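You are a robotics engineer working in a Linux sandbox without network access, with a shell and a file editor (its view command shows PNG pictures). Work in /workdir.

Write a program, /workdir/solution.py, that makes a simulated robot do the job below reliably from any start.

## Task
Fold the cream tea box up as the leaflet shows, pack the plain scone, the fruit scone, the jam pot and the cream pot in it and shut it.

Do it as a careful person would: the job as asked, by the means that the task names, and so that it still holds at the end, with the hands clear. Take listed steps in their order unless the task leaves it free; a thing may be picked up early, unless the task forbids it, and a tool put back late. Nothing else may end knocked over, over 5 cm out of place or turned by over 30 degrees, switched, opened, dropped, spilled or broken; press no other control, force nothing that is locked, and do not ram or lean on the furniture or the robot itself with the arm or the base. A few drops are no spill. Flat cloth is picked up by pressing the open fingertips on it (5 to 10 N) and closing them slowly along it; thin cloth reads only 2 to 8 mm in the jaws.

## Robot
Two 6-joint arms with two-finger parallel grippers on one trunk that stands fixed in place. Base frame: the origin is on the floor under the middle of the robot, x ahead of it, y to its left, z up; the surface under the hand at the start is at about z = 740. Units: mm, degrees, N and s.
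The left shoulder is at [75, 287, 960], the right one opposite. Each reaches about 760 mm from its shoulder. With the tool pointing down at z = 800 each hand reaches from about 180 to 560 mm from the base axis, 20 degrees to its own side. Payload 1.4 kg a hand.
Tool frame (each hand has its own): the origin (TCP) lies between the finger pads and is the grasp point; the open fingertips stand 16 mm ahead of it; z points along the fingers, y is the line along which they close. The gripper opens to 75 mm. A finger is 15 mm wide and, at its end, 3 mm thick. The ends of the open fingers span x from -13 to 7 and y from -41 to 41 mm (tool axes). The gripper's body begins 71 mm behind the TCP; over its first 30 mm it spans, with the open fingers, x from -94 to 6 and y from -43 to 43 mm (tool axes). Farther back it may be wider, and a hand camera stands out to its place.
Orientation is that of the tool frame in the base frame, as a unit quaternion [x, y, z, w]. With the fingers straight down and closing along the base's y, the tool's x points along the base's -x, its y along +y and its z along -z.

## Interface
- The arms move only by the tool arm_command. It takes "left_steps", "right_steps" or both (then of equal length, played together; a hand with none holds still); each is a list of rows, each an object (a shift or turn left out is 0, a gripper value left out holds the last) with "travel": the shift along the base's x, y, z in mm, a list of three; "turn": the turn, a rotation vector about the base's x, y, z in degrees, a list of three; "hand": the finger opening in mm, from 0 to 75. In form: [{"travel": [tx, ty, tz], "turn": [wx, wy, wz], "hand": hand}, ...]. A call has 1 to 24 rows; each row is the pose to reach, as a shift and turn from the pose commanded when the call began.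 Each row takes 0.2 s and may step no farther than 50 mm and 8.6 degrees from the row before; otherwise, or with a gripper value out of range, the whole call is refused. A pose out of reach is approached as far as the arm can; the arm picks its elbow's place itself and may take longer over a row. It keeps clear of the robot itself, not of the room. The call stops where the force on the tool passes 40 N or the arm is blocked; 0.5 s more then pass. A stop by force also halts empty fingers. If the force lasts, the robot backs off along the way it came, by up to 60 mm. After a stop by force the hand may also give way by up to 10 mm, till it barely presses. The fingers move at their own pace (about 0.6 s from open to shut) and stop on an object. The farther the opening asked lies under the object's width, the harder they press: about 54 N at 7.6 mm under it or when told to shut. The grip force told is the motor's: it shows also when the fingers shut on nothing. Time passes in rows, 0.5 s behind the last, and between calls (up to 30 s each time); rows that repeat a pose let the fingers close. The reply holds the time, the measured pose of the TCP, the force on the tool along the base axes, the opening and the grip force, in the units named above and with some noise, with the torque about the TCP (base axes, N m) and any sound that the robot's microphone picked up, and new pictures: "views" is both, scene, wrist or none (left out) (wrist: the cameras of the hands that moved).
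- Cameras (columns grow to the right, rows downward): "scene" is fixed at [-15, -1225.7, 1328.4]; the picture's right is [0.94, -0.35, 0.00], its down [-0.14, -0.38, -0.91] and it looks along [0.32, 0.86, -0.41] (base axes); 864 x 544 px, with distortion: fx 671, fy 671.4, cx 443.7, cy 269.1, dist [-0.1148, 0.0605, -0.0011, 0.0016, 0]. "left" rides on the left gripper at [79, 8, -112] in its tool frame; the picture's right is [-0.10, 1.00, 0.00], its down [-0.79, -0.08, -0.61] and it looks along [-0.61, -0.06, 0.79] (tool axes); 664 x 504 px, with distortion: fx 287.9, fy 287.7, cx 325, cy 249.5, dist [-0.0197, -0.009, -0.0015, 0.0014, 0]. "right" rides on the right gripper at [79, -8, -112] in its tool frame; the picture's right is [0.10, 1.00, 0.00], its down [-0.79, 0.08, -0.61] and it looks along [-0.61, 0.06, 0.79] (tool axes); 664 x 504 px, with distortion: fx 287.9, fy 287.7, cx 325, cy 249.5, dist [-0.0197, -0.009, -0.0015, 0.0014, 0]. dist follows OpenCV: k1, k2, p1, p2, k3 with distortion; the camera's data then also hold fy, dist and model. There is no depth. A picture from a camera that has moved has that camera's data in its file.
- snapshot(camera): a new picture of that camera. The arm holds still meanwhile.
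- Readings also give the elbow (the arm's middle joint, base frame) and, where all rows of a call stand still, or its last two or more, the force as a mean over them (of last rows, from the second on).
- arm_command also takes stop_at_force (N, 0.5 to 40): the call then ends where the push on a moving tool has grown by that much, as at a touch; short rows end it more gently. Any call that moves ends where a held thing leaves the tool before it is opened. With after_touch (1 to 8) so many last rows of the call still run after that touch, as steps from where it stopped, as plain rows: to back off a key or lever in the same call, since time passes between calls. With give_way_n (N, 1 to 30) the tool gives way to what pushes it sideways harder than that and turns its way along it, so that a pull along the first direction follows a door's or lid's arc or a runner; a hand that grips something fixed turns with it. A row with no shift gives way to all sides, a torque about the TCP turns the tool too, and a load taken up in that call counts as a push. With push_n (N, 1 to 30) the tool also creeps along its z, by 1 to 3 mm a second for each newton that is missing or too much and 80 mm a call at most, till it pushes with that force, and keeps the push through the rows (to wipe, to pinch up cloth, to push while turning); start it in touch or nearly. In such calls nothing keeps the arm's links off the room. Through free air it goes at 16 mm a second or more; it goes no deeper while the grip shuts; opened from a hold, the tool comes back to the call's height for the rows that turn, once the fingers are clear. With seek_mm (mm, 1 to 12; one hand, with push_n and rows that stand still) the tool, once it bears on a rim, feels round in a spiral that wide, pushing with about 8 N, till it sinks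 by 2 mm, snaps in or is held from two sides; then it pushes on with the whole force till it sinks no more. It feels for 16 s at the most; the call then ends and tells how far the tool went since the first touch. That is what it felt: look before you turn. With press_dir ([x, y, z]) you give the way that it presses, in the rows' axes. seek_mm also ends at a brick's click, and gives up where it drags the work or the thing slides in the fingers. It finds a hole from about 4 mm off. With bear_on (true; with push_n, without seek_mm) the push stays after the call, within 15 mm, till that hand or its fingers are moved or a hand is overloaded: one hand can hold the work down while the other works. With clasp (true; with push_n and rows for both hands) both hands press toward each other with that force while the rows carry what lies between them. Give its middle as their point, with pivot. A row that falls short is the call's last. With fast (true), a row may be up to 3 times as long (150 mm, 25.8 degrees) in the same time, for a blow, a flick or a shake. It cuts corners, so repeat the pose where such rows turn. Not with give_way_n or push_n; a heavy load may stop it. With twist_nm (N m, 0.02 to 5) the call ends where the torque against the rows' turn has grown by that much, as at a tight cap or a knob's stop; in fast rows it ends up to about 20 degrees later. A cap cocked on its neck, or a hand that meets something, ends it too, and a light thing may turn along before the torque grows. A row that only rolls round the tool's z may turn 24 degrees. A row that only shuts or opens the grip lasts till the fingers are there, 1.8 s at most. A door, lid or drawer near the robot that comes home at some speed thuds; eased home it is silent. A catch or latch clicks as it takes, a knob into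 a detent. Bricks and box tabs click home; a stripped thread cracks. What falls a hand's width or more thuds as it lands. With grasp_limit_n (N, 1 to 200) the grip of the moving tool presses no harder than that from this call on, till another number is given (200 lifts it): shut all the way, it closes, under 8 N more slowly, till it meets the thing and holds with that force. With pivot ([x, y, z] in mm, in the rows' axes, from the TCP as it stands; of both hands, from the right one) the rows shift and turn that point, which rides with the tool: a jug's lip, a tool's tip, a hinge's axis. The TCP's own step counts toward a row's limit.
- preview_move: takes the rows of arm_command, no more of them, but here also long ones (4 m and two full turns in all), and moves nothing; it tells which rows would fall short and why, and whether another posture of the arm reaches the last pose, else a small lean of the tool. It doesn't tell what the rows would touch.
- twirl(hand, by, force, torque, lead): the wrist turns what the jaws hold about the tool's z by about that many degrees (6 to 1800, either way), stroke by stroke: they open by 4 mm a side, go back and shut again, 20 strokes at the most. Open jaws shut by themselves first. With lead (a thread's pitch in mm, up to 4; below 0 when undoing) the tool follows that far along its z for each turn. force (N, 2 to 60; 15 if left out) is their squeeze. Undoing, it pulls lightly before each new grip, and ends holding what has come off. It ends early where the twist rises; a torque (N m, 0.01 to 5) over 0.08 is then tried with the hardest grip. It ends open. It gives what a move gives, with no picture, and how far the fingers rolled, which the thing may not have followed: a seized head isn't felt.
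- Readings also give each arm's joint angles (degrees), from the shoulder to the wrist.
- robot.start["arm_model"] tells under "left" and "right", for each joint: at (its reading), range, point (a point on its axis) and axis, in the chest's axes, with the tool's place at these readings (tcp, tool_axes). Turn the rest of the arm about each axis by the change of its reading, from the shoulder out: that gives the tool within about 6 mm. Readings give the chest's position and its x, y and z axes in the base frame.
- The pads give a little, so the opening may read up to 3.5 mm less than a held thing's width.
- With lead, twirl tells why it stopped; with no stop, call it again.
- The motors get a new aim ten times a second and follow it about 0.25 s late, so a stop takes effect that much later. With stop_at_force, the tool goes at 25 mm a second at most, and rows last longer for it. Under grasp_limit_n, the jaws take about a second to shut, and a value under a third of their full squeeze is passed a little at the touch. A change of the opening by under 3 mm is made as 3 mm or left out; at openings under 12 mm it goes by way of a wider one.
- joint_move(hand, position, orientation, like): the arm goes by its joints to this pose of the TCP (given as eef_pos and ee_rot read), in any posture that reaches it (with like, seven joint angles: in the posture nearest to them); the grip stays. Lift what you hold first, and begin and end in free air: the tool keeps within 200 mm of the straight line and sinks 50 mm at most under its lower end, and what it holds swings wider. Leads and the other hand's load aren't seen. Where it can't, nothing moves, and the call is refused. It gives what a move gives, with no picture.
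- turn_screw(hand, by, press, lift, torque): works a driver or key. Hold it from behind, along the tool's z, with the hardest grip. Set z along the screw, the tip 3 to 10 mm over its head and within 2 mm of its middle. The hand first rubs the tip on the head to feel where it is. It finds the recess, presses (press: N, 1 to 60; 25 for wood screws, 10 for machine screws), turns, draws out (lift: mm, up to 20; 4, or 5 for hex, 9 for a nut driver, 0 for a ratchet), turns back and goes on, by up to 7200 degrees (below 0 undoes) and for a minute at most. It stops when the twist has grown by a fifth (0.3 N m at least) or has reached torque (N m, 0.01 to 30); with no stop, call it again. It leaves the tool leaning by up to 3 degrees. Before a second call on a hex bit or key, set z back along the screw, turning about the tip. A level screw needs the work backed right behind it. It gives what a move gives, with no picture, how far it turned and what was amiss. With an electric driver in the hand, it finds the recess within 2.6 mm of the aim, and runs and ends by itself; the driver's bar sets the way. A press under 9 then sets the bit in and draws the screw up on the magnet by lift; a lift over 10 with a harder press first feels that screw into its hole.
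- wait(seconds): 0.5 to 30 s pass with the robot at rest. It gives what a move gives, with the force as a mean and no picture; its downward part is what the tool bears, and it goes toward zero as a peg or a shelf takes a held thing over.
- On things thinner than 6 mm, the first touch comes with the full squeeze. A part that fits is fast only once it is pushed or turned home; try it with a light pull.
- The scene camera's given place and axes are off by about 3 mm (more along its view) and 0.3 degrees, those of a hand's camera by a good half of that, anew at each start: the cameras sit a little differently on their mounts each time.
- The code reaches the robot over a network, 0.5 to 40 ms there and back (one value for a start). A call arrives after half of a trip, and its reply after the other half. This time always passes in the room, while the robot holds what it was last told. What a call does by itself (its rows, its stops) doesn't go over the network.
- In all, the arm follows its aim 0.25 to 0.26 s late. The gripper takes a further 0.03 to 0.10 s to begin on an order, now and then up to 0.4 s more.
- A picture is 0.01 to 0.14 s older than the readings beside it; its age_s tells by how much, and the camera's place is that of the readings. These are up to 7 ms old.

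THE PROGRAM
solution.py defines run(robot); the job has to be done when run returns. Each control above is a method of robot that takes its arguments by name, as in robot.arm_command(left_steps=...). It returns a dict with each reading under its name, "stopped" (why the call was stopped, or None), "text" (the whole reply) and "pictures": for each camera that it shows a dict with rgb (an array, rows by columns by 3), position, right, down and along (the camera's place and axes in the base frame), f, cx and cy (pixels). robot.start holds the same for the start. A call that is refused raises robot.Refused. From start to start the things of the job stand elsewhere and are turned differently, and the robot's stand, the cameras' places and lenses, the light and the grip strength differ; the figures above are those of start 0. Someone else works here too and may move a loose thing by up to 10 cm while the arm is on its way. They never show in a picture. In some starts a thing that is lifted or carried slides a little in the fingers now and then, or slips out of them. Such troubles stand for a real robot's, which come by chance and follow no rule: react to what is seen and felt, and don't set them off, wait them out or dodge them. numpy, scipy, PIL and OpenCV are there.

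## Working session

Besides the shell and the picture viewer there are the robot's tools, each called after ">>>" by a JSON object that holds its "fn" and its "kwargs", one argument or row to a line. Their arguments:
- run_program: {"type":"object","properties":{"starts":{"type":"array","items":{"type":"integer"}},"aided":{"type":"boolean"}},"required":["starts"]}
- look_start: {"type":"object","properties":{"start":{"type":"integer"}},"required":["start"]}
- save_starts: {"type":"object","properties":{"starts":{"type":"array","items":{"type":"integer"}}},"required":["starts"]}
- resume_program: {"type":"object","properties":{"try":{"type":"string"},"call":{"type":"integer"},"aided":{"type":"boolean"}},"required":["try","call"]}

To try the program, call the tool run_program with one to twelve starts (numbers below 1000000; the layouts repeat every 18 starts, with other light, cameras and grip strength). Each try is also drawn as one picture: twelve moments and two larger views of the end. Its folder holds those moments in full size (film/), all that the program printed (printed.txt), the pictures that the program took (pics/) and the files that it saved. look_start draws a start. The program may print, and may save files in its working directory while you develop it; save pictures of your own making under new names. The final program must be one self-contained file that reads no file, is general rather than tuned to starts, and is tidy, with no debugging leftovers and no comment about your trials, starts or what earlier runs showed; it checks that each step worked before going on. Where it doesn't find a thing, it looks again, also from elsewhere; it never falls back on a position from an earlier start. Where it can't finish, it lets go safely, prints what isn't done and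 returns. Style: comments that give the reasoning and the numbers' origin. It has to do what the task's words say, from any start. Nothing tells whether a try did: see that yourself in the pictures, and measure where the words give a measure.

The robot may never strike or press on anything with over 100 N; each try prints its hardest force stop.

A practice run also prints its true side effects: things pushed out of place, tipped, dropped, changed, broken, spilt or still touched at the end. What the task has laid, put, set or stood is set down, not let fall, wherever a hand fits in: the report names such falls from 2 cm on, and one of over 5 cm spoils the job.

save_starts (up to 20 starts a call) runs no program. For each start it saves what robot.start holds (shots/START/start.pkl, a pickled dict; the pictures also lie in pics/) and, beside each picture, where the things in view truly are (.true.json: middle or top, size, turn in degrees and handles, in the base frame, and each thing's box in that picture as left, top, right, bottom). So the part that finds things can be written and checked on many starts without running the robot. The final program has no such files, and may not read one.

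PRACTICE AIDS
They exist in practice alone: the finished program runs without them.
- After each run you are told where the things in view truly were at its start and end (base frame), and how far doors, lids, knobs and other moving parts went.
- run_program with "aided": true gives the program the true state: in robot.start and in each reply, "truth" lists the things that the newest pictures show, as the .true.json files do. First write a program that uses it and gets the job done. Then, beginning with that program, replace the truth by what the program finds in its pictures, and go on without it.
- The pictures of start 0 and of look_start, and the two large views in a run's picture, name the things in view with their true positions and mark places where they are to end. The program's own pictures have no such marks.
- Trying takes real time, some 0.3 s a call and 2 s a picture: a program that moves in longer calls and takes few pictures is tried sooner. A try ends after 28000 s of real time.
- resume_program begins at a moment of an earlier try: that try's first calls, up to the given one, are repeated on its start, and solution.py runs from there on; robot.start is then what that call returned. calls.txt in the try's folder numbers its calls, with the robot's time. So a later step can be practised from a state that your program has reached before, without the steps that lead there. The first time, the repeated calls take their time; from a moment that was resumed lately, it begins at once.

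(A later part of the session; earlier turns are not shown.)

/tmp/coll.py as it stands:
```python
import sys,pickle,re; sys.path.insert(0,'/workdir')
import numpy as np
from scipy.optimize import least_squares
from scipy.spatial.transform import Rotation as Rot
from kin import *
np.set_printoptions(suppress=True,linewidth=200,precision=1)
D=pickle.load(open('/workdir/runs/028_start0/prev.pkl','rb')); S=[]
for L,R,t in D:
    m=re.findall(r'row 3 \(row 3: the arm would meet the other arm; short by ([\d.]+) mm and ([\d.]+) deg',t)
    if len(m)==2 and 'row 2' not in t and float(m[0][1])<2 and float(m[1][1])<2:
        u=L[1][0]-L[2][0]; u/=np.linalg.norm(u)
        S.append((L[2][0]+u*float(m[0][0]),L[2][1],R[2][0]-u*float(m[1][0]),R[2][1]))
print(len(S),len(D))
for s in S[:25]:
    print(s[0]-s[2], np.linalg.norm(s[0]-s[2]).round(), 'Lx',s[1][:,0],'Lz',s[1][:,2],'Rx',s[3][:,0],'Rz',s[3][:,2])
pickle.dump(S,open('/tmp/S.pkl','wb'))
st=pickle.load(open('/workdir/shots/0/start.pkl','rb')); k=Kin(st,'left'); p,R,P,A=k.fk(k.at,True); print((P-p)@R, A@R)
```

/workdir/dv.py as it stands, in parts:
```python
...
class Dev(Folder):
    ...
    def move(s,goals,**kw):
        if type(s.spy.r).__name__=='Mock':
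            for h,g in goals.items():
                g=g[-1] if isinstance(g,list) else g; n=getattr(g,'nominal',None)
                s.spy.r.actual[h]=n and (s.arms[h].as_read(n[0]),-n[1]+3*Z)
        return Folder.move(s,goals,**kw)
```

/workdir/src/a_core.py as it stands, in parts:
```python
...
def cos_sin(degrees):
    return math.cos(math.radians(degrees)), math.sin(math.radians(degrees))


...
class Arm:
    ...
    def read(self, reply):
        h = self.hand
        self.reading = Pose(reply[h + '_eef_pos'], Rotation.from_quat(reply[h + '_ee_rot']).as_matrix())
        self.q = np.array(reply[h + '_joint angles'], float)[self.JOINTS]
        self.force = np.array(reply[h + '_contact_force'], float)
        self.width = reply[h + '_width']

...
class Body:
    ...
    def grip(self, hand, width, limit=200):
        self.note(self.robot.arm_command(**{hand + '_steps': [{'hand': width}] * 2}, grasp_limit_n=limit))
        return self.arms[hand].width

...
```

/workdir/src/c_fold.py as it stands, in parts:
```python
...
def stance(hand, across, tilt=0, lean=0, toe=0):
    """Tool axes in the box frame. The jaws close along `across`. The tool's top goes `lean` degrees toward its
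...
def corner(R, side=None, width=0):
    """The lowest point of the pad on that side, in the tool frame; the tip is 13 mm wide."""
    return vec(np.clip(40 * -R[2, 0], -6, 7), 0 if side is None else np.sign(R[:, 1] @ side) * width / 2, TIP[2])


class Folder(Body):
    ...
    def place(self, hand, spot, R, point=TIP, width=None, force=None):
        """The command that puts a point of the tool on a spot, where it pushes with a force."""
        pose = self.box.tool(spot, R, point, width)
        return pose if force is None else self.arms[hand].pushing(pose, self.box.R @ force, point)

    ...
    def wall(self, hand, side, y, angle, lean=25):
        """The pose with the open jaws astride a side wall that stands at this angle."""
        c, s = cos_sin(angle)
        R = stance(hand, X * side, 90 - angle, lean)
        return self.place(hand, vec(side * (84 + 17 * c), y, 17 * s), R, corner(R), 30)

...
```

```bash
cd /workdir; ls; cat solution.py
```

```text
__pycache__
coll.py
dev.py
dev2.py
dv.py
kin.py
mock.py
ops.py
pics
runs
sheet.py
shots
solution.py
src
start0
vis.py
def run(robot):
    exec(open('/workdir/dv.py').read(),globals())
    d=Dev(robot); A=lambda k,m=0:max(m,d.spy.ang(k))
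    d.peel('right',(104,55),vec(84,-20,CARD/2),-X,211,42,25,4); d.look(); d.say('A')
    d.sweep('left',(0,-55),vec(84,60,CARD/2),X,43,A('LS',12),138); d.look(); d.say('far')
    d.tip('left',d.wall('left',1,45,A('LS',70)),(-104,-50),vec(-84,0,CARD/2),-X); d.look(); d.say('B')
    d.sweep('right',(0,55),vec(-84,-60,CARD/2),-X,43,A('RS',12),138); d.look(); d.say('near')
```

```bash
cd /workdir; cat src/a_core.py
```

```text
import math

import cv2
import numpy as np
from scipy.optimize import least_squares
from scipy.spatial.transform import Rotation

TABLE = 740.0                       # height of the table top
CARD = 2.7                          # thickness of the card
X, Y, Z = np.eye(3)
DOWN = np.diag([-1.0, 1.0, -1.0])   # fingers straight down, closing along y
TIP = np.array([0.0, 0.0, 16.0])    # the fingertips in the tool frame
HANDS = ('left', 'right')
SIGN = {'left': 1, 'right': -1}     # the side of the base's y that a hand lives on
OTHER = {'left': 'right', 'right': 'left'}


class Trouble(Exception):
    """A step did not work."""


def vec(*v):
    return np.array(v, float)


def unit(v):
    return v / np.linalg.norm(v)


def cos_sin(degrees):
    return math.cos(math.radians(degrees)), math.sin(math.radians(degrees))


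def turn(axis, degrees):
    """Rotation matrix about a unit axis."""
    (c, s), (x, y, z) = cos_sin(degrees), axis
    k = np.array([[0, -z, y], [z, 0, -x], [-y, x, 0]])
    return np.eye(3) + s * k + (1 - c) * k @ k


def from_rotvec(degrees):
    return Rotation.from_rotvec(degrees, degrees=True).as_matrix()


def to_rotvec(R):
    return Rotation.from_matrix(R).as_rotvec(degrees=True)


def orthonormal(M):
    u, _, v = np.linalg.svd(M)
    return u @ v


class Pose:
    """Place p and axes R of a tool or a frame; for a tool also the opening w (None: keep it)."""

    def __init__(self, p, R, w=None):
        self.p, self.R, self.w = np.array(p, float), R, w

    def at(self, point):
        return self.p + np.asarray(point, float) @ self.R.T

    def local(self, point):
        return (np.asarray(point, float) - self.p) @ self.R

    def shifted(self, by):
        return Pose(self.p + by, self.R, self.w)

    def opened(self, w):
        return Pose(self.p, self.R, w)

    def tool(self, place, R, point=TIP, w=None):
        """The tool pose that puts a point of the tool at a place; place and R are given in this frame."""
        R = self.R @ R
        return Pose(self.at(place) - R @ point, R, w)

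    @property
    def yaw(self):
        return math.degrees(math.atan2(self.R[1, 0], self.R[0, 0]))


# ---------------------------------------------------------------- arms

class Arm:
    """One arm: its chain, its latest readings and how far these lie from the truth."""

    JOINTS = [0, 1, 3, 4, 5, 6]     # the third of the seven readings belongs to no joint
    # Give of the joints in degrees per N m, from the lag under load: servo plus the flex that no reading shows.
    FLEX = vec(0.05, 0.05, 0.17, 1.1, 0.5, 0.5)
    GIVE = np.degrees(1 / vec(200, 350, 250, 15, 15, 9)) + FLEX

    def __init__(self, start, hand):
        model, chest = start['arm_model'][hand], vec(*start['chest position'])
        self.hand = hand
        self.home = np.array(model['at'], float)[self.JOINTS]
        self.range = np.array(model['range'], float)[self.JOINTS]
        self.points = np.array(model['point'], float)[self.JOINTS] + chest
        self.axes = np.array([unit(a) for a in np.array(model['axis'], float)[self.JOINTS]])
        self.tool = Pose(chest + model['tcp'], orthonormal(np.array(model['tool_axes'], float).T))
        # Joint offsets (6, degrees), sag under the arm's own weight (4), shift of the shoulder (3, mm),
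        # shift of the camera on its mount (3, mm) and its turn there (3, degrees).
        self.fault = np.zeros(19)
        self.finger = 0.0           # by so much the fingers are longer than the camera makes them
        self.read(start)
        self.command = self.reading

    def read(self, reply):
        h = self.hand
        self.reading = Pose(reply[h + '_eef_pos'], Rotation.from_quat(reply[h + '_ee_rot']).as_matrix())
        self.q = np.array(reply[h + '_joint angles'], float)[self.JOINTS]
        self.force = np.array(reply[h + '_contact_force'], float)
        self.width = reply[h + '_width']

    def chain(self, q):
        """The tool's pose and each joint's point and axis at the joint angles q."""
        R, t, points, axes = np.eye(3), np.zeros(3), [], []
        for point, axis, angle in zip(self.points, self.axes, q - self.home):
            points.append(R @ point + t)
            axes.append(R @ axis)
            r = turn(axis, angle)
            t, R = t + R @ (point - r @ point), R @ r
        return Pose(R @ self.tool.p + t, R @ self.tool.R), np.array(points), np.array(axes)

    def solve(self, pose, q=None):
        """Joint angles for a pose, and the degrees left to the nearest joint end (below 0: out of reach)."""
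        q = self.home if q is None else q
        for _ in range(40):
            now, points, axes = self.chain(q)
            miss = np.r_[pose.p - now.p, 200 * np.radians(to_rotvec(pose.R @ now.R.T))]
            if np.abs(miss).max() < 0.1:
                return q, min((q - self.range[:, 0]).min(), (self.range[:, 1] - q).min())
            J = np.r_[np.cross(axes, now.p - points).T, 200 * axes.T]
            step = np.degrees(np.linalg.solve(J.T @ J + 25 * np.eye(6), J.T @ miss))
            q = q + step * min(1, 20 / np.abs(step).max())
        return q, -np.linalg.norm(miss)

    def effects(self, q):
        """6 x 13 matrix: how the first 13 faults shift (mm) and turn (degrees) the tool at the angles q."""
        pose, points, axes = self.chain(q)
        # Rough masses (kg) and centres of the links give the weight's torque on each joint.
        links = [(1, 1.2, (points[1] + points[2]) / 2), (2, 1.0, (points[2] + points[3]) / 2),
                 (3, 0.4, points[3]), (4, 0.4, points[4]), (5, 0.7, pose.at((-44, 0, -90)))]
        torque = [sum(m * np.cross(c - points[j], -9.81e-3 * Z) @ axes[j] for k, m, c in links if k >= j)
                  for j in range(1, 5)]
        J = np.r_[np.radians(np.cross(axes, pose.p - points)).T, axes.T]
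        return np.c_[J, J[:, 1:5] * torque, np.eye(6)[:, :3]]

    def corrected(self, pose, q, way=1):
        """The true pose for a read one (way 1), or the reading for a true one (way -1)."""
        e = way * self.effects(q) @ self.fault[:13]
        return Pose(pose.p + e[:3] + way * self.finger * pose.R[:, 2], from_rotvec(e[3:]) @ pose.R, pose.w)

    @property
    def pose(self):
        return self.corrected(self.reading, self.q)

    @property
    def aim(self):
        return self.corrected(self.command, self.q).opened(None)

    def as_read(self, pose):
        return self.corrected(pose, self.solve(pose, self.q)[0], -1)

    def pushing(self, pose, force, point=TIP):
        """The pose to command so that the soft arm stands at `pose` while `point` pushes with `force`."""
        q = self.solve(pose, self.q)[0]
        now, points, axes = self.chain(q)
        bent = self.chain(q + self.GIVE * (np.cross(axes, now.at(point) - points) @ force) / 1000)[0]
        return Pose(pose.p + bent.p - now.p, bent.R @ now.R.T @ pose.R, pose.w)


class Body:
    """Moves both arms through true poses."""

    SAFE = TABLE + 68               # fingertips at this height clear the open tray and all the food

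    def __init__(self, robot):
        self.robot = robot
        self.arms = {h: Arm(robot.start, h) for h in HANDS}
        self.reply = robot.start

    def note(self, reply):
        self.reply = reply
        for arm in self.arms.values():
            arm.read(reply)
        return reply

    def rows(self, hand, poses):
        now = self.arms[hand].command
        return [dict(travel=(p.p - now.p).tolist(), turn=to_rotvec(p.R @ now.R.T).tolist(),
                     **({} if p.w is None else {'hand': float(p.w)})) for p in poses]

    def paths(self, goals):
        """Goals (a pose or a list for each hand) as lists of equal length, in terms of the readings."""
        goals = {h: g if isinstance(g, list) else [g] for h, g in goals.items()}
        n = max(map(len, goals.values()))
        paths = {h: [self.arms[h].as_read(p) for p in g] for h, g in goals.items()}
        return {h: p + p[-1:] * (n - len(p)) for h, p in paths.items()}

    def move(self, goals, step=12, twist=4, rest=0, **options):
        """Straight lines through the goals at `step` mm and `twist` degrees a row, then `rest` rows still."""
        paths = self.paths(goals)
        last = {h: self.arms[h].command for h in paths}
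        poses = {h: [] for h in paths}
        for goal in (dict(zip(paths, g)) for g in zip(*paths.values())):
            spin = {h: to_rotvec(goal[h].R @ last[h].R.T) for h in goal}
            n = math.ceil(max(max(np.linalg.norm(goal[h].p - last[h].p) / step, np.linalg.norm(spin[h]) / twist, 0.1)
                              for h in goal))
            for h in goal:
                poses[h] += [Pose(last[h].p + (goal[h].p - last[h].p) * i / n,
                                  from_rotvec(spin[h] * i / n) @ last[h].R, goal[h].w) for i in range(1, n + 1)]
            last = goal
        poses = {h: p + p[-1:] * rest for h, p in poses.items()}
        for i in range(0, len(next(iter(poses.values()))), 24):
            part = {h: p[i:i + 24] for h, p in poses.items()}
            reply = self.note(self.robot.arm_command(**{h + '_steps': self.rows(h, p) for h, p in part.items()},
                                                     **options))
            short = [h for h in part if h + ' hand out of reach' in reply['text']]
            for h in part:
                # A call that was cut short leaves the command where the hand has got to.
                self.arms[h].command = self.arms[h].reading if reply['stopped'] or h in short else part[h][-1]
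            if reply['stopped'] or short:
                raise Trouble(reply['stopped'] or f'the {short[0]} hand could not get there')

    def possible(self, goals):
        paths = self.paths(goals)
        reply = self.robot.preview_move(**{h + '_steps': self.rows(h, p) for h, p in paths.items()})
        return 'fall short' not in reply['text']

    def routes(self, goals, height):
        """Ways from here to the goals: up, across and down; first straight, then with the hands ever more apart."""
        for apart in (None, 0, 60, 130):
            way = {}
            for h, goal in goals.items():
                now, goal = self.arms[h].aim, goal[0] if isinstance(goal, list) else goal
                a, b = (p.shifted(Z * max(0, height - p.at(TIP)[2])) for p in (now, goal))
                # The wrist cannot roll through half a turn from DOWN, so a wide roll goes by way of the middle.
                rolls = [Pose(p.p, p.R @ DOWN).yaw for p in (a, b)]
                half = (turn(Z, sum(rolls) / 2) @ DOWN if abs(rolls[0] - rolls[1]) > 100 else
                        from_rotvec(to_rotvec(b.R @ a.R.T) / 2) @ a.R)
                across = [Pose((a.p + b.p) / 2, half, goal.w)]
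                if apart is not None:
                    # Between x = 300 and 390 a hand is clear of the trunk and well within reach.
                    across = [p.shifted(vec(np.clip(p.p[0], 300, 390) - p.p[0], SIGN[h] * apart, 0))
                              for p in [a] + across + [b]]
                way[h] = [a] + across + [b, goal]
            yield way

    def travel(self, goals, height=None):
        """Go through free air to the goals. Where a goal is a list, go to its first pose once all are in reach."""
        later = {h: g[1:] if isinstance(g, list) else [] for h, g in goals.items()}
        for way in self.routes(goals, self.SAFE if height is None else height):
            if self.possible({h: way[h] + later[h] for h in way}):
                self.move(way, step=45, twist=8.3)
                return self.settle()
        raise Trouble('no way for the arms')

    def settle(self):
        """In free air a hand rests within 4 mm of its command; if not, the command was lost track of."""
        lost = {h: arm.aim for h, arm in self.arms.items() if np.linalg.norm(arm.command.p - arm.reading.p) > 6}
        if lost:
            self.wait(0.5)
            lost = {h: p for h, p in lost.items() if np.linalg.norm(self.arms[h].pose.p - p.p) > 5}
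            for h in lost:
                self.arms[h].command = self.arms[h].reading
            if lost:
                self.move(lost)

    def grip(self, hand, width, limit=200):
        self.note(self.robot.arm_command(**{hand + '_steps': [{'hand': width}] * 2}, grasp_limit_n=limit))
        return self.arms[hand].width

    def wait(self, seconds):
        self.note(self.robot.wait(seconds=seconds))
```

```bash
cd /workdir; cat src/c_fold.py; cat dv.py; cat mock.py
```

```text
# ---------------------------------------------------------------- folding

def stance(hand, across, tilt=0, lean=0, toe=0):
    """Tool axes in the box frame. The jaws close along `across`. The tool's top goes `lean` degrees toward its
    camera, which sits on the hand's own side or toward the robot, and `tilt` degrees the way of `across`;
    `toe` turns the camera's side away from it."""
    R = DOWN if abs(across[1]) > 0.5 else turn(Z, -90 * SIGN[hand]) @ DOWN
    return (turn(np.cross(Z, across), tilt) @ turn(np.cross(across, R[:, 0]), toe)
            @ turn(np.cross(Z, R[:, 0]), lean) @ R)


def corner(R, side=None, width=0):
    """The lowest point of the pad on that side, in the tool frame; the tip is 13 mm wide."""
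    return vec(np.clip(40 * -R[2, 0], -6, 7), 0 if side is None else np.sign(R[:, 1] @ side) * width / 2, TIP[2])


class Folder(Body):
    """Works the card. Places, axes and forces are given in the frame of the box."""

    def place(self, hand, spot, R, point=TIP, width=None, force=None):
        """The command that puts a point of the tool on a spot, where it pushes with a force."""
        pose = self.box.tool(spot, R, point, width)
        return pose if force is None else self.arms[hand].pushing(pose, self.box.R @ force, point)

    def where(self, hand, point=TIP):
        return self.box.local(self.arms[hand].pose.at(point))

    def rise(self, *hands, height=None):
        height = self.SAFE if height is None else height
        now = {h: self.arms[h].pose for h in hands}
        self.move({h: p.shifted(Z * max(5, height - p.at(TIP)[2])) for h, p in now.items()}, step=20)

    def over(self, hand, spot, lean=31):
        """The pose from which the shut fingers come down to hold a spot of flat card."""
        R = stance(hand, X, 0, lean)
        return self.place(hand, vec(*spot, 30), R, corner(R), 0)

    def hold(self, hand, spot, lean=31, force=28):
        """Press the card down, with the force set by the reading, well short of the arm's stop at 40 N."""
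        R = stance(hand, X, 0, lean)
        spot, point, asked = vec(*spot, CARD), corner(R), force - 12
        on = self.place(hand, spot, R, point)
        self.move({hand: [on, self.place(hand, spot, R, point, force=-asked * Z)]}, rest=1)
        asked += force - self.arms[hand].force[2]
        self.move({hand: self.place(hand, spot, R, point, force=-asked * Z)})
        self.say(f'hold {asked:.0f}', hand, point=point)
        self.lift_off = {hand: [on, on.shifted(12 * Z)]}

    def let_go(self, **options):
        self.move(self.lift_off, **options)
        self.rise(*HANDS)

    def touch(self, hand, spot, R, point, force=7):
        """Lower a fingertip onto the table; gives the height to command for that force. Past the edge: -5."""
        arm = self.arms[hand]
        self.move({hand: self.place(hand, spot + 9 * Z, R, point)}, rest=2)
        free, z = arm.force[2], 0.0
        while z > -9:
            self.move({hand: self.place(hand, spot + z * Z, R, point)}, step=5, rest=2)
            felt = arm.force[2] - free
            if felt > 4:
                return z + (felt - force) / 1.6
            z -= 2.5
        return -5

    def peel(self, hand, held, hinge, out, length, end, lean, dwell, grip=6.5):
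        """Lift an edge that lies on the table, by the friction of a pad that bears on it."""
        other, width = OTHER[hand], 45
        R = stance(hand, out, 9, lean, 10 + lean / 2)
        point = corner(R, out, width)
        edge = vec(*(hinge + out * length)[:2], 0)

        def at(angle, push=grip):
            c, s = cos_sin(angle)
            along, normal = out * c + Z * s, Z * c - out * s
            return self.place(hand, edge + (along - out) * length + Z * (z + 5), R, point,
                              force=normal * 200 / length * min(1, push) - along * push * c)

        self.travel({other: self.over(other, held), hand: self.place(hand, edge + out * 6 + 30 * Z, R, point, width)})
        self.hold(other, held)
        z = self.touch(hand, edge + out * 6, R, point)
        self.say(f'touch {z:.1f}', hand, point=point)
        self.move({hand: [self.place(hand, edge + Z * z, R, point, force=-out * grip * k) for k in (0, 0.5, 1)]}, rest=1)
        self.say('push', hand, point=point)
        # The tip sticks to the table short of the edge until it is nearly unloaded, so the start is slow.
        self.move({hand: self.place(hand, edge + Z * (z + 12), R, point, force=-out * grip)}, step=1.2)
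        self.say('lifted', hand, point=point)
        angles = np.linspace(math.degrees(14 / length), end, 7)
        self.move({hand: [at(a) for a in angles]}, step=9)
        self.say('peeled', hand, other, point=point)
        self.wait(dwell)
        self.say('held', hand, point=point)
        free = at(0.45 * end, 0).shifted(self.box.R @ out * 15)
        self.move({hand: [at(0.75 * end), at(0.5 * end, grip / 2), free]})
        self.say('off', hand, point=point)
        self.let_go(step=3)

    def sweep(self, hand, held, hinge, out, length, start, end, lean=33, dwell=10):
        """Fold a panel whose edge stands off the table: a pad bears on the edge and pushes it up and over."""
        other, width, stiff = OTHER[hand], 60, 195 / length
        R = stance(hand, out, 10, lean)
        point = corner(R, out, width)
        r = length - 12
        depth = np.clip(length * cos_sin(start)[1] - 2, 5, 12)     # of the fingertip under the edge

        def at(angle, share=1.0):
            c, s = cos_sin(angle)
            along, normal = out * c + Z * s, Z * c - out * s
            if angle < 90:
                spot = hinge + out * (length * c + CARD / 2 * s) + Z * min(length * s - depth, r)
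                force = stiff * (Z * np.clip((1 - 1.3 * s) / c, 0, 1) - out * np.interp(angle, (50, 90), (1.3, 1)))
            else:
                spot = hinge + r * along - normal * CARD / 2
                force = stiff * normal * np.interp(angle, (90, 120), (1, length / r))
            return self.place(hand, spot, R, point, force=force * share)

        beside = at(start, 0).shifted(self.box.R @ out * 9)
        self.travel({other: self.over(other, held), hand: beside.shifted(30 * Z).opened(width)})
        self.hold(other, held)
        self.move({hand: beside}, step=8, rest=1)
        push = -out * 1.3 * stiff
        self.move({hand: [at(start, 0), self.arms[hand].pushing(at(start, 0), self.box.R @ push, point)]}, step=8)
        self.say('push', hand, other, point=point)
        self.move({hand: [at(a) for a in np.linspace(start + 8, end, 9)]}, step=6)
        self.say('swept', hand, other, point=point)
        self.wait(dwell)
        self.say('held', hand, point=point)
        self.move({hand: [at(end * 0.85, 0.6), at(end * 0.7, 0.3), at(end * 0.55, 0).shifted(self.box.R @ out * 12)]})
        self.say('off', hand, point=point)
        self.let_go()

    def wall(self, hand, side, y, angle, lean=25):
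        """The pose with the open jaws astride a side wall that stands at this angle."""
        c, s = cos_sin(angle)
        R = stance(hand, X * side, 90 - angle, lean)
        return self.place(hand, vec(side * (84 + 17 * c), y, 17 * s), R, corner(R), 30)

    def tip(self, hand, grasp, held, hinge, out, end=42, dwell=4):
        """Start a crease: the other hand holds the panel flat while this one tips the rest of the box up."""
        other = OTHER[hand]
        pivot, axis = self.box.at(hinge), self.box.R @ np.cross(Z, out)

        def at(angle):
            R = turn(axis, angle)
            return Pose(pivot + R @ (grasp.p - pivot), R @ grasp.R)

        self.travel({other: self.over(other, held), hand: grasp.shifted(-grasp.R[:, 2] * 45)})
        self.move({hand: grasp}, rest=1)
        self.say(f'grasp {self.grip(hand, 0, 30)}', hand)
        self.hold(other, held, force=24)
        self.move({hand: [at(a) for a in np.linspace(0, end, 7)[1:]]}, step=10)
        self.say('tipped', hand, other)
        self.wait(dwell)
        self.move({hand: [at(0.75 * end), at(0.45 * end)]})
        self.move({hand: [at(0.35 * end), at(0.2 * end), at(0)], other: self.lift_off[other] +
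                   [self.lift_off[other][-1].shifted(15 * Z)]})
        self.say('down', hand)
        self.grip(hand, 30)
        self.move({hand: grasp.shifted(-grasp.R[:, 2] * 40)}, step=20)
        self.rise(*HANDS)

    def slide(self, goal):
        """Draw the flat blank to a pose, with the shut fingers of both hands pressed on it."""
        spots = {'left': vec(-20, 50, CARD), 'right': vec(-20, -200, CARD)}
        for _ in range(4):
            if np.linalg.norm(self.box.p - goal.p) < 6 and abs(self.box.yaw - goal.yaw) < 2:
                return
            R = {h: stance(h, X, 0, 15) for h in HANDS}
            self.travel({h: self.place(h, spots[h] + 20 * Z, R[h], corner(R[h]), 0) for h in HANDS}, TABLE + 25)
            paths = {}
            for h, arm in self.arms.items():
                point = corner(R[h])
                here, there = self.box.tool(spots[h], R[h], point), goal.tool(spots[h], R[h], point)
                # The card slides under two thirds of the pressing force, and the fingers creep on it meanwhile.
                way = there.p - here.p
                force = 5 * way / max(6, np.linalg.norm(way)) - 5 * Z
                paths[h] = [here, arm.pushing(here, -5 * Z, point), arm.pushing(there.shifted(way / 4), force, point)]
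            self.move(paths, step=9, twist=2, rest=2)
            self.say('drawn', *HANDS)
            self.rise(*HANDS, height=TABLE + 25)
            self.look()
# development helpers: truth-based state, logging
import sys,pickle,glob,os
exec(open('/workdir/src/a_core.py').read()); exec(open('/workdir/src/c_fold.py').read())
np.set_printoptions(suppress=True,linewidth=200,precision=1)
SHORT={'right side':'RS','left side':'LS','right front ear':'RFE','left front ear':'LFE','right back ear':'RBE','left back ear':'LBE','front wall':'FW','wall top':'WT','inner wall':'IW','back wall':'BW','lid':'LID','lid flap':'FL','right lid wing':'RW','left lid wing':'LW'}
CAL0={'left':([-0.24,0.79,-2.36,-0.66,-0.3,4.57],[0.23,1.73,11.85,1.19],[-7.68,3.35,0.75],[0.57,1.51,0.1]),
      'right':([0.73,-0.32,-0.18,0.99,1.28,-4.45],[0.51,0.86,8.73,3.98],[8.8,1.24,1.2],[0.67,0.5,1.8])}
class Spy:
    "wraps the robot, keeps the truth and all replies"
    def __init__(s,robot):
        s.r=robot; s.start=dict(robot.start); s.Refused=robot.Refused; s.T={}; s.n=0; s.log=[]; s.see(s.start); s.said=set()
        if 'arm_model' not in s.start: s.start['arm_model']=pickle.load(open('/workdir/shots/0/start.pkl','rb'))['arm_model']
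    def see(s,r):
        if r.get('truth') is not None and 'clock' in r:
            s.fresh={t['name'] for t in r['truth']}; s.T.update({t['name']:t for t in r['truth']})
        s.clock=r.get('clock',getattr(s,'clock',0))
    def __getattr__(s,k):
        def f(**kw):
            r=getattr(s.r,k)(**kw); s.n+=1; s.see(r)
            ex=[l for l in r['text'].split('\n') if l and not l.startswith(('left_','right_','chest','clock','every row','left joints','right joints','pic'))]
            if ex and k!='snapshot': print('   !',s.n,k,str(ex)[:260])
            return r
        return f
    def pose(s):
        b=s.T['cream tea box']; c=b['centre']; yaw=b['yaw']%360-180
        for n,sg in (('cream tea box back wall',-1),('cream tea box front wall',1)):
            if n in s.fresh:
                a=s.T[n]['axis']; yaw=np.clip(np.degrees(np.arctan2(sg*a[1],sg*a[0])),yaw-.5,yaw+.5)
        return Pose((c[0],c[1],740),turn(Z,yaw))
    def ang(s,k):
        t=s.T.get('cream tea box '+[a for a,b in SHORT.items() if b==k][0]); return t['now'] if t else 0
    def state(s):
        if 'cream tea box' not in s.T: return ''
        b=s.T['cream tea box']; p=s.pose()
        return f"box{p.p[:2]} {p.yaw:.1f}"+(f" z{b['centre'][2]:.0f} tilt{b['tilt']}" if b['tilt'] or b['centre'][2]>742.5 else '')+' '+' '.join(f"{v}={s.ang(v):.0f}"+('' if 'cream tea box '+k in s.fresh else '?') for k,v in SHORT.items() if abs(s.ang(v))>1.5)
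class Dev(Folder):
    def __init__(s,robot):
        Body.__init__(s,Spy(robot)); s.spy=s.robot
        for h,a in s.arms.items():
            dq,sag,base,tool=CAL0[h]; a.fault[:13]=np.r_[dq,np.array(sag)*.1,np.array(base)]; a.finger=tool[2]
        s.look()
    def look(s): s.box=s.spy.pose(); return s.box
    def say(s,tag,*hands,point=TIP):
        print(s.spy.n,f'{s.spy.clock:.0f}s',tag,*[f"{h[0].upper()}{s.where(h,point)} F{s.arms[h].force@s.box.R} w{s.arms[h].width}" for h in hands],s.spy.state())
    def shot(s,*cams):
        for c in cams: s.robot.snapshot(camera=c)
    def place(s,hand,spot,R,point=TIP,width=None,force=None):
        p=Folder.place(s,hand,spot,R,point,width,force)
        if force is not None: p.nominal=(s.box.tool(spot,R,point,width),s.box.R@force)
        return p
    def move(s,goals,**kw):
        if type(s.spy.r).__name__=='Mock':
            for h,g in goals.items():
                g=g[-1] if isinstance(g,list) else g; n=getattr(g,'nominal',None)
                s.spy.r.actual[h]=n and (s.arms[h].as_read(n[0]),-n[1]+3*Z)
        return Folder.move(s,goals,**kw)
# kinematics-only stand-in for the robot: python3 mock.py [x y yaw]
import sys,pickle,json,runpy,numpy as np
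sys.path.insert(0,'/workdir')
from scipy.spatial.transform import Rotation as Rot
import coll
from kin import J
class Refused(Exception): pass
class Mock:
    Refused=Refused
    def __init__(s,box,start=0):
        s.start=pickle.load(open(f'/workdir/shots/{start}/start.pkl','rb')); s.t=0; s.box=box; s.actual={}
        s.P={h:(np.array(s.start[h+'_eef_pos']),Rot.from_quat(s.start[h+'_ee_rot']).as_matrix()) for h in coll.K}; s.w={h:75 for h in coll.K}; s.start['truth']=s.truth(); s.worst=[99,99,99]
    def truth(s): return [dict(name='cream tea box',centre=[s.box[0],s.box[1],741],yaw=s.box[2]+180,tilt=0)]
    def play(s,kw,real):
        H=[h for h in s.P if h+'_steps' in kw]; n=len(kw[H[0]+'_steps']); assert 1<=n<=24 and all(len(kw[h+'_steps'])==n for h in H)
        last=dict(s.P); worst=[99,99,99]; bad=''
        for i in range(n):
            g=dict(last)
            for h in H:
                r=kw[h+'_steps'][i]; g[h]=(s.P[h][0]+r.get('travel',0),Rot.from_rotvec(r.get('turn',[0,0,0]),degrees=True).as_matrix()@s.P[h][1])
                if real and 'hand' in r: s.w[h]=r['hand']; assert 0<=r['hand']<=75
                coll.W[h]=r.get('hand',s.w[h] if i==0 else coll.W[h])
            rv={h:Rot.from_matrix(g[h][1]@last[h][1].T).as_rotvec() for h in g}
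            d=max(np.linalg.norm(g[h][0]-last[h][0]) for h in g); a=np.degrees(max(np.linalg.norm(v) for v in rv.values()))
            if real and (d>50 or a>8.6): raise Refused('step')
            m=int(max(d/25,a/12))+1
            for j in range(1,m+1):
                p={h:(last[h][0]+(g[h][0]-last[h][0])*j/m,Rot.from_rotvec(rv[h]*j/m).as_matrix()@last[h][1]) for h in g}
                v=[coll.apart(p['left'],p['right']),min(coll.trunk(h,*p[h]) for h in H)+5,min(coll.margin(h,*p[h]) for h in H)]
                worst=np.minimum(worst,v)
                if not bad and min(v)<0: bad=f"row {i+1} apart/trunk/margin {np.round(v)} at "+' '.join(f'{h}{p[h][0].round()}' for h in p)
            last=g
        if real: s.P=last; s.t+=n*.2+.5; s.worst=np.minimum(s.worst,worst)
        return bad
    def reply(s,text=''):
        r=dict(stopped=None,text=text,clock=s.t,truth=s.truth(),pictures={})
        for h,(p,R) in s.P.items():
            F=[0,0,max(0,(740-(p+16*R[:,2])[2])*1.6)]
            if s.actual.get(h): a,F=s.actual[h]; p,R=a.p,a.R
            q=np.zeros(7); q[J]=coll.K[h].ik(p,R)[0]
            r.update({h+'_eef_pos':p,h+'_ee_rot':Rot.from_matrix(R).as_quat(),h+'_joint angles':q,h+'_width':s.w[h],h+'_torque':[0,0,0],h+'_contact_force':F})
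        return r
    def arm_command(s,**kw): b=s.play(kw,True); return s.reply(b and 'MOCK '+b)
    def preview_move(s,**kw): b=s.play(kw,False); return dict(text=b and 'would fall short '+b,stopped=None)
    def wait(s,seconds): s.t+=seconds; return s.reply()
    def snapshot(s,camera): return s.reply()
if __name__=='__main__':
    m=Mock([float(x) for x in sys.argv[1:4]] or (443,8,-3.4)); runpy.run_path('solution.py')['run'](m); print('worst',np.round(m.worst),'time',m.t)
```

View /workdir/start0/pics/000_scene.png

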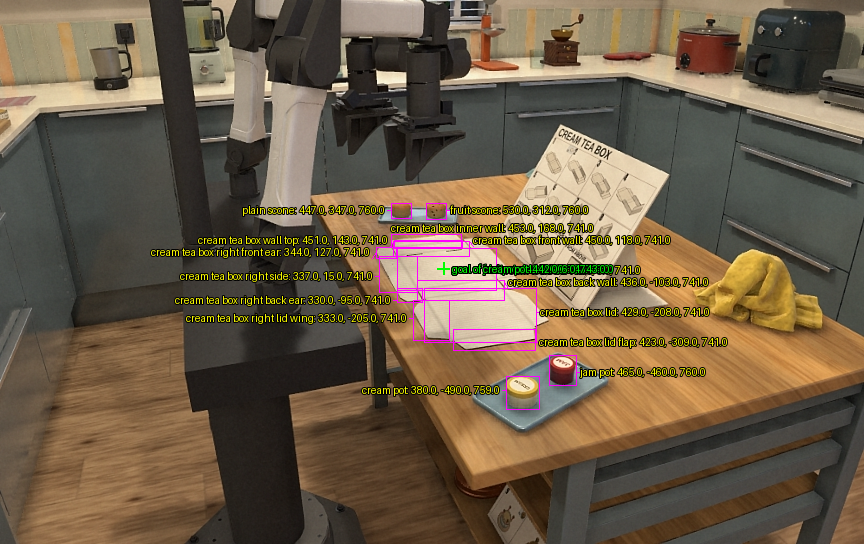

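```bash
cd /workdir; cat coll.py; cat /tmp/geo.py; python3 mock.py 397 26 -1 2>&1 | tail -30
```

```text
import numpy as np,pickle
from kin import Kin
st=pickle.load(open('/workdir/shots/0/start.pkl','rb')); K={h:Kin(st,h) for h in('left','right')}
X=np.array([[0, 104, 12, -137, 12], [0, 88, -25, -127, 1], [0, 94, 35, -105, 10], [0, 77, -21, -86, 6], [0, 45, -10, -101, 5], [0, 49, -5, -139, 5], [0, 13, -1, -129, 3], [0, 24, -89, -94, 8], [0, -20, -12, -87, 5], [0, -6, 36, -86, -1], [0, -53, -58, -81, 8], [0, -58, -4, -82, 5], [0, -46, 55, -90, 5], [0, -98, -55, -87, 8], [0, -103, -10, -95, 9], [0, -94, 68, -76, 6], [0, 9, -43, 4, 7], [0, -8, 24, 5, 6], [0, 3, -37, -36, 8], [0, -4, 10, -22, 1], [0, -27, -37, -46, 7], [0, -30, 42, -52, 7], [0, -94, -44, -36, 9], [0, -81, 46, -49, 13], [1, -8, 26, 12, 11], [1, 3, -1, 21, 6], [1, -4, -5, 58, 4], [2, 61, 1, -9, 28], [2, 23, 5, -37, 23], [2, -14, 11, -57, 29], [2, 12, 28, -71, 24], [2, -2, -20, -104, 22], [3, 39, -7, 16, 30], [3, 64, -11, 11, 26], [3, 136, 23, 12, 35]],float); fi=X[:,0].astype(int)
def frames(h,p,R):
    q,_,_=K[h].ik(p,R); _,_,P,A=K[h].fk(q,True); m=1 if h=='left' else -1
    a=P[4]+A[4]*((P[5]-P[4])@A[4]); ax=A[4]*np.sign((P[4]-a)@A[4]); y=np.cross(R[:,2],ax); y/=np.linalg.norm(y)
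    up=np.cross(ax,A[3]); up*=np.sign(up@(P[3]-a)); f=(P[2]-P[3])/np.linalg.norm(P[2]-P[3])
    return [np.c_[R*[1,m,1],p],np.c_[ax,y*m,R[:,2],a],np.c_[ax,np.cross(ax,up)*m,-up,a],np.c_[f,np.cross(f,np.cross([0,0,1],f))/np.linalg.norm(np.cross([0,0,1],f)),np.cross([0,0,1],f)*m/np.linalg.norm(np.cross([0,0,1],f)),P[3]]]

W={'left':75,'right':75}
def balls(h,p,R):
    P=X[:,1:4].copy(); k=(fi==0)&(P[:,0]<30)&(np.abs(P[:,1])>20)
    P[k,1]=np.sign(P[k,1])*np.maximum(np.abs(P[k,1])-(75-W[h])/2,np.where(P[k,2]<-70,np.minimum(45,np.abs(P[k,1])),0))
    return np.einsum('nij,nj->ni',np.array(frames(h,p,R))[fi],np.c_[P,np.ones(len(X))])
def apart(L,R): a,b=balls('left',*L[:2]),balls('right',*R[:2]); return (np.linalg.norm(a[:,None]-b[None],axis=2)-X[:,4][:,None]-X[:,4]).min()
def trunk(h,p,R): c=balls(h,p,R); return (np.linalg.norm(np.maximum(np.c_[c[:,0]-140,c[:,2]-920,830-c[:,2]],0),axis=1)-X[:,4]).min()
def margin(h,p,R): q,e,m=K[h].ik(p,R); return m if e<1 else -e
import sys; sys.path.insert(0,'/workdir')
exec(open('/workdir/src/a_core.py').read()); exec(open('/workdir/src/c_fold.py').read())
import coll
np.set_printoptions(suppress=True,linewidth=200,precision=0)
def tp(box,spot,R,point): p=box.tool(spot,R,point); return (p.p,p.R)
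def ev(L,R): return np.array([coll.apart(L,R),min(coll.trunk('left',*L),coll.trunk('right',*R)),coll.margin('left',*L),coll.margin('right',*R)])
4 7s hold 25 L[104.   55.3   2.5] F[ 0.  0. 28.] w0.0 box[397.  26.] -1.0 
9 13s touch -5.0 R[-132.9  -20.3   -7.8] F[0. 0. 0.] w45.0 box[397.  26.] -1.0 
10 14s push R[-126.9  -20.3   -5.3] F[-6.5 -0.   3. ] w45.0 box[397.  26.] -1.0 
11 17s lifted R[-126.9  -20.3    6.7] F[-6.5 -0.   3. ] w45.0 box[397.  26.] -1.0 
12 21s peeled R[-72.7 -20.3 140.9] F[-4.2 -0.   5.5] w45.0 L[126.5  55.3   2.5] F[ 0.  0. 28.] w0.0 box[397.  26.] -1.0 
13 25s held R[-72.7 -20.3 140.9] F[-4.2 -0.   5.5] w45.0 box[397.  26.] -1.0 
14 28s off R[-130.5  -20.3   68. ] F[0. 0. 0.] w45.0 box[397.  26.] -1.0 
16 34s A box[397.  26.] -1.0 
20 39s hold 25 R[  0.  -55.2   2.4] F[ 0.  0. 28.] w0.0 box[397.  26.] -1.0 
22 42s push L[85.8 65.1 -0.6] F[0. 0. 0.] w60.0 R[-30.  -55.1   2.4] F[ 0.  0. 28.] w0.0 box[397.  26.] -1.0 
23 47s swept L[61.9 60.2 23. ] F[ 4.2 -0.   7.7] w60.0 R[-30.  -55.1   2.4] F[ 0.  0. 28.] w0.0 box[397.  26.] -1.0 
24 57s held L[61.9 60.2 23. ] F[ 4.2 -0.   7.7] w60.0 box[397.  26.] -1.0 
25 59s off L[107.7  60.3  32.2] F[0. 0. 0.] w60.0 box[397.  26.] -1.0 
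27 62s far box[397.  26.] -1.0 
   ! 28 preview_move ['would fall short row 3 apart/trunk/margin [107. 123.  -5.] at left[503.  86. 823.] right[321. -24. 826.]']
   ! 29 preview_move ['would fall short row 2 apart/trunk/margin [ -1. 189.  37.] at left[438.  87. 821.] right[388. -30. 826.]']
   ! 30 preview_move ['would fall short row 5 apart/trunk/margin [139.  89.  -8.] at left[492.  96. 823.] right[287. -32. 826.]']
   ! 31 preview_move ['would fall short row 5 apart/trunk/margin [146.  90.  -3.] at left[482. 119. 823.] right[288. -54. 825.]']
Traceback (most recent call last):
  File "/workdir/mock.py", line 48, in <module>
    m=Mock([float(x) for x in sys.argv[1:4]] or (443,8,-3.4)); runpy.run_path('solution.py')['run'](m); print('worst',np.round(m.worst),'time',m.t)
                                                               ~~~~~~~~~~~~~~~~~~~~~~~~~~~~~~~~~~~~^^^
  File "solution.py", line 6, in run
    d.tip('left',d.wall('left',1,45,A('LS',70)),(-104,-50),vec(-84,0,CARD/2),-X); d.look(); d.say('B')
    ~~~~~^^^^^^^^^^^^^^^^^^^^^^^^^^^^^^^^^^^^^^^^^^^^^^^^^^^^^^^^^^^^^^^^^^^^^^^
  File "<string>", line 149, in tip
  File "<string>", line 256, in travel
<run_path>.Trouble: no way for the arms
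```

```bash
cd /workdir; python3 - <<'E'
s=open('src/c_fold.py').read()
s=s.replace('''    def wall(self, hand, side, y, angle, lean=25):
        """The pose with the open jaws astride a side wall that stands at this angle."""
        c, s = cos_sin(angle)
        R = stance(hand, X * side, 90 - angle, lean)
        return self.place(hand, vec(side * (84 + 17 * c), y, 17 * s), R, corner(R), 30)
''','''    def wall(self, hand, side, y, lean=30):
        """The pose with the open jaws astride a side wall; shutting them sets it upright."""
        R = stance(hand, X, 0, lean)
        return self.place(hand, vec(side * 85.5, y, 17), R, corner(R), 44)
''').replace("self.grip(hand, 30)\n        self.move({hand: grasp.shifted","self.grip(hand, 44)\n        self.move({hand: grasp.shifted")
open('src/c_fold.py','w').write(s)
s=open('solution.py').read().replace("d.wall('left',1,45,A('LS',70))","d.wall('left',1,45)")
open('solution.py','w').write(s)
E
python3 mock.py 397 26 -1 2>&1 | grep -v '^[0-9]'
```

```text
worst [13. 42.  3.] time 110.70000000000006
```

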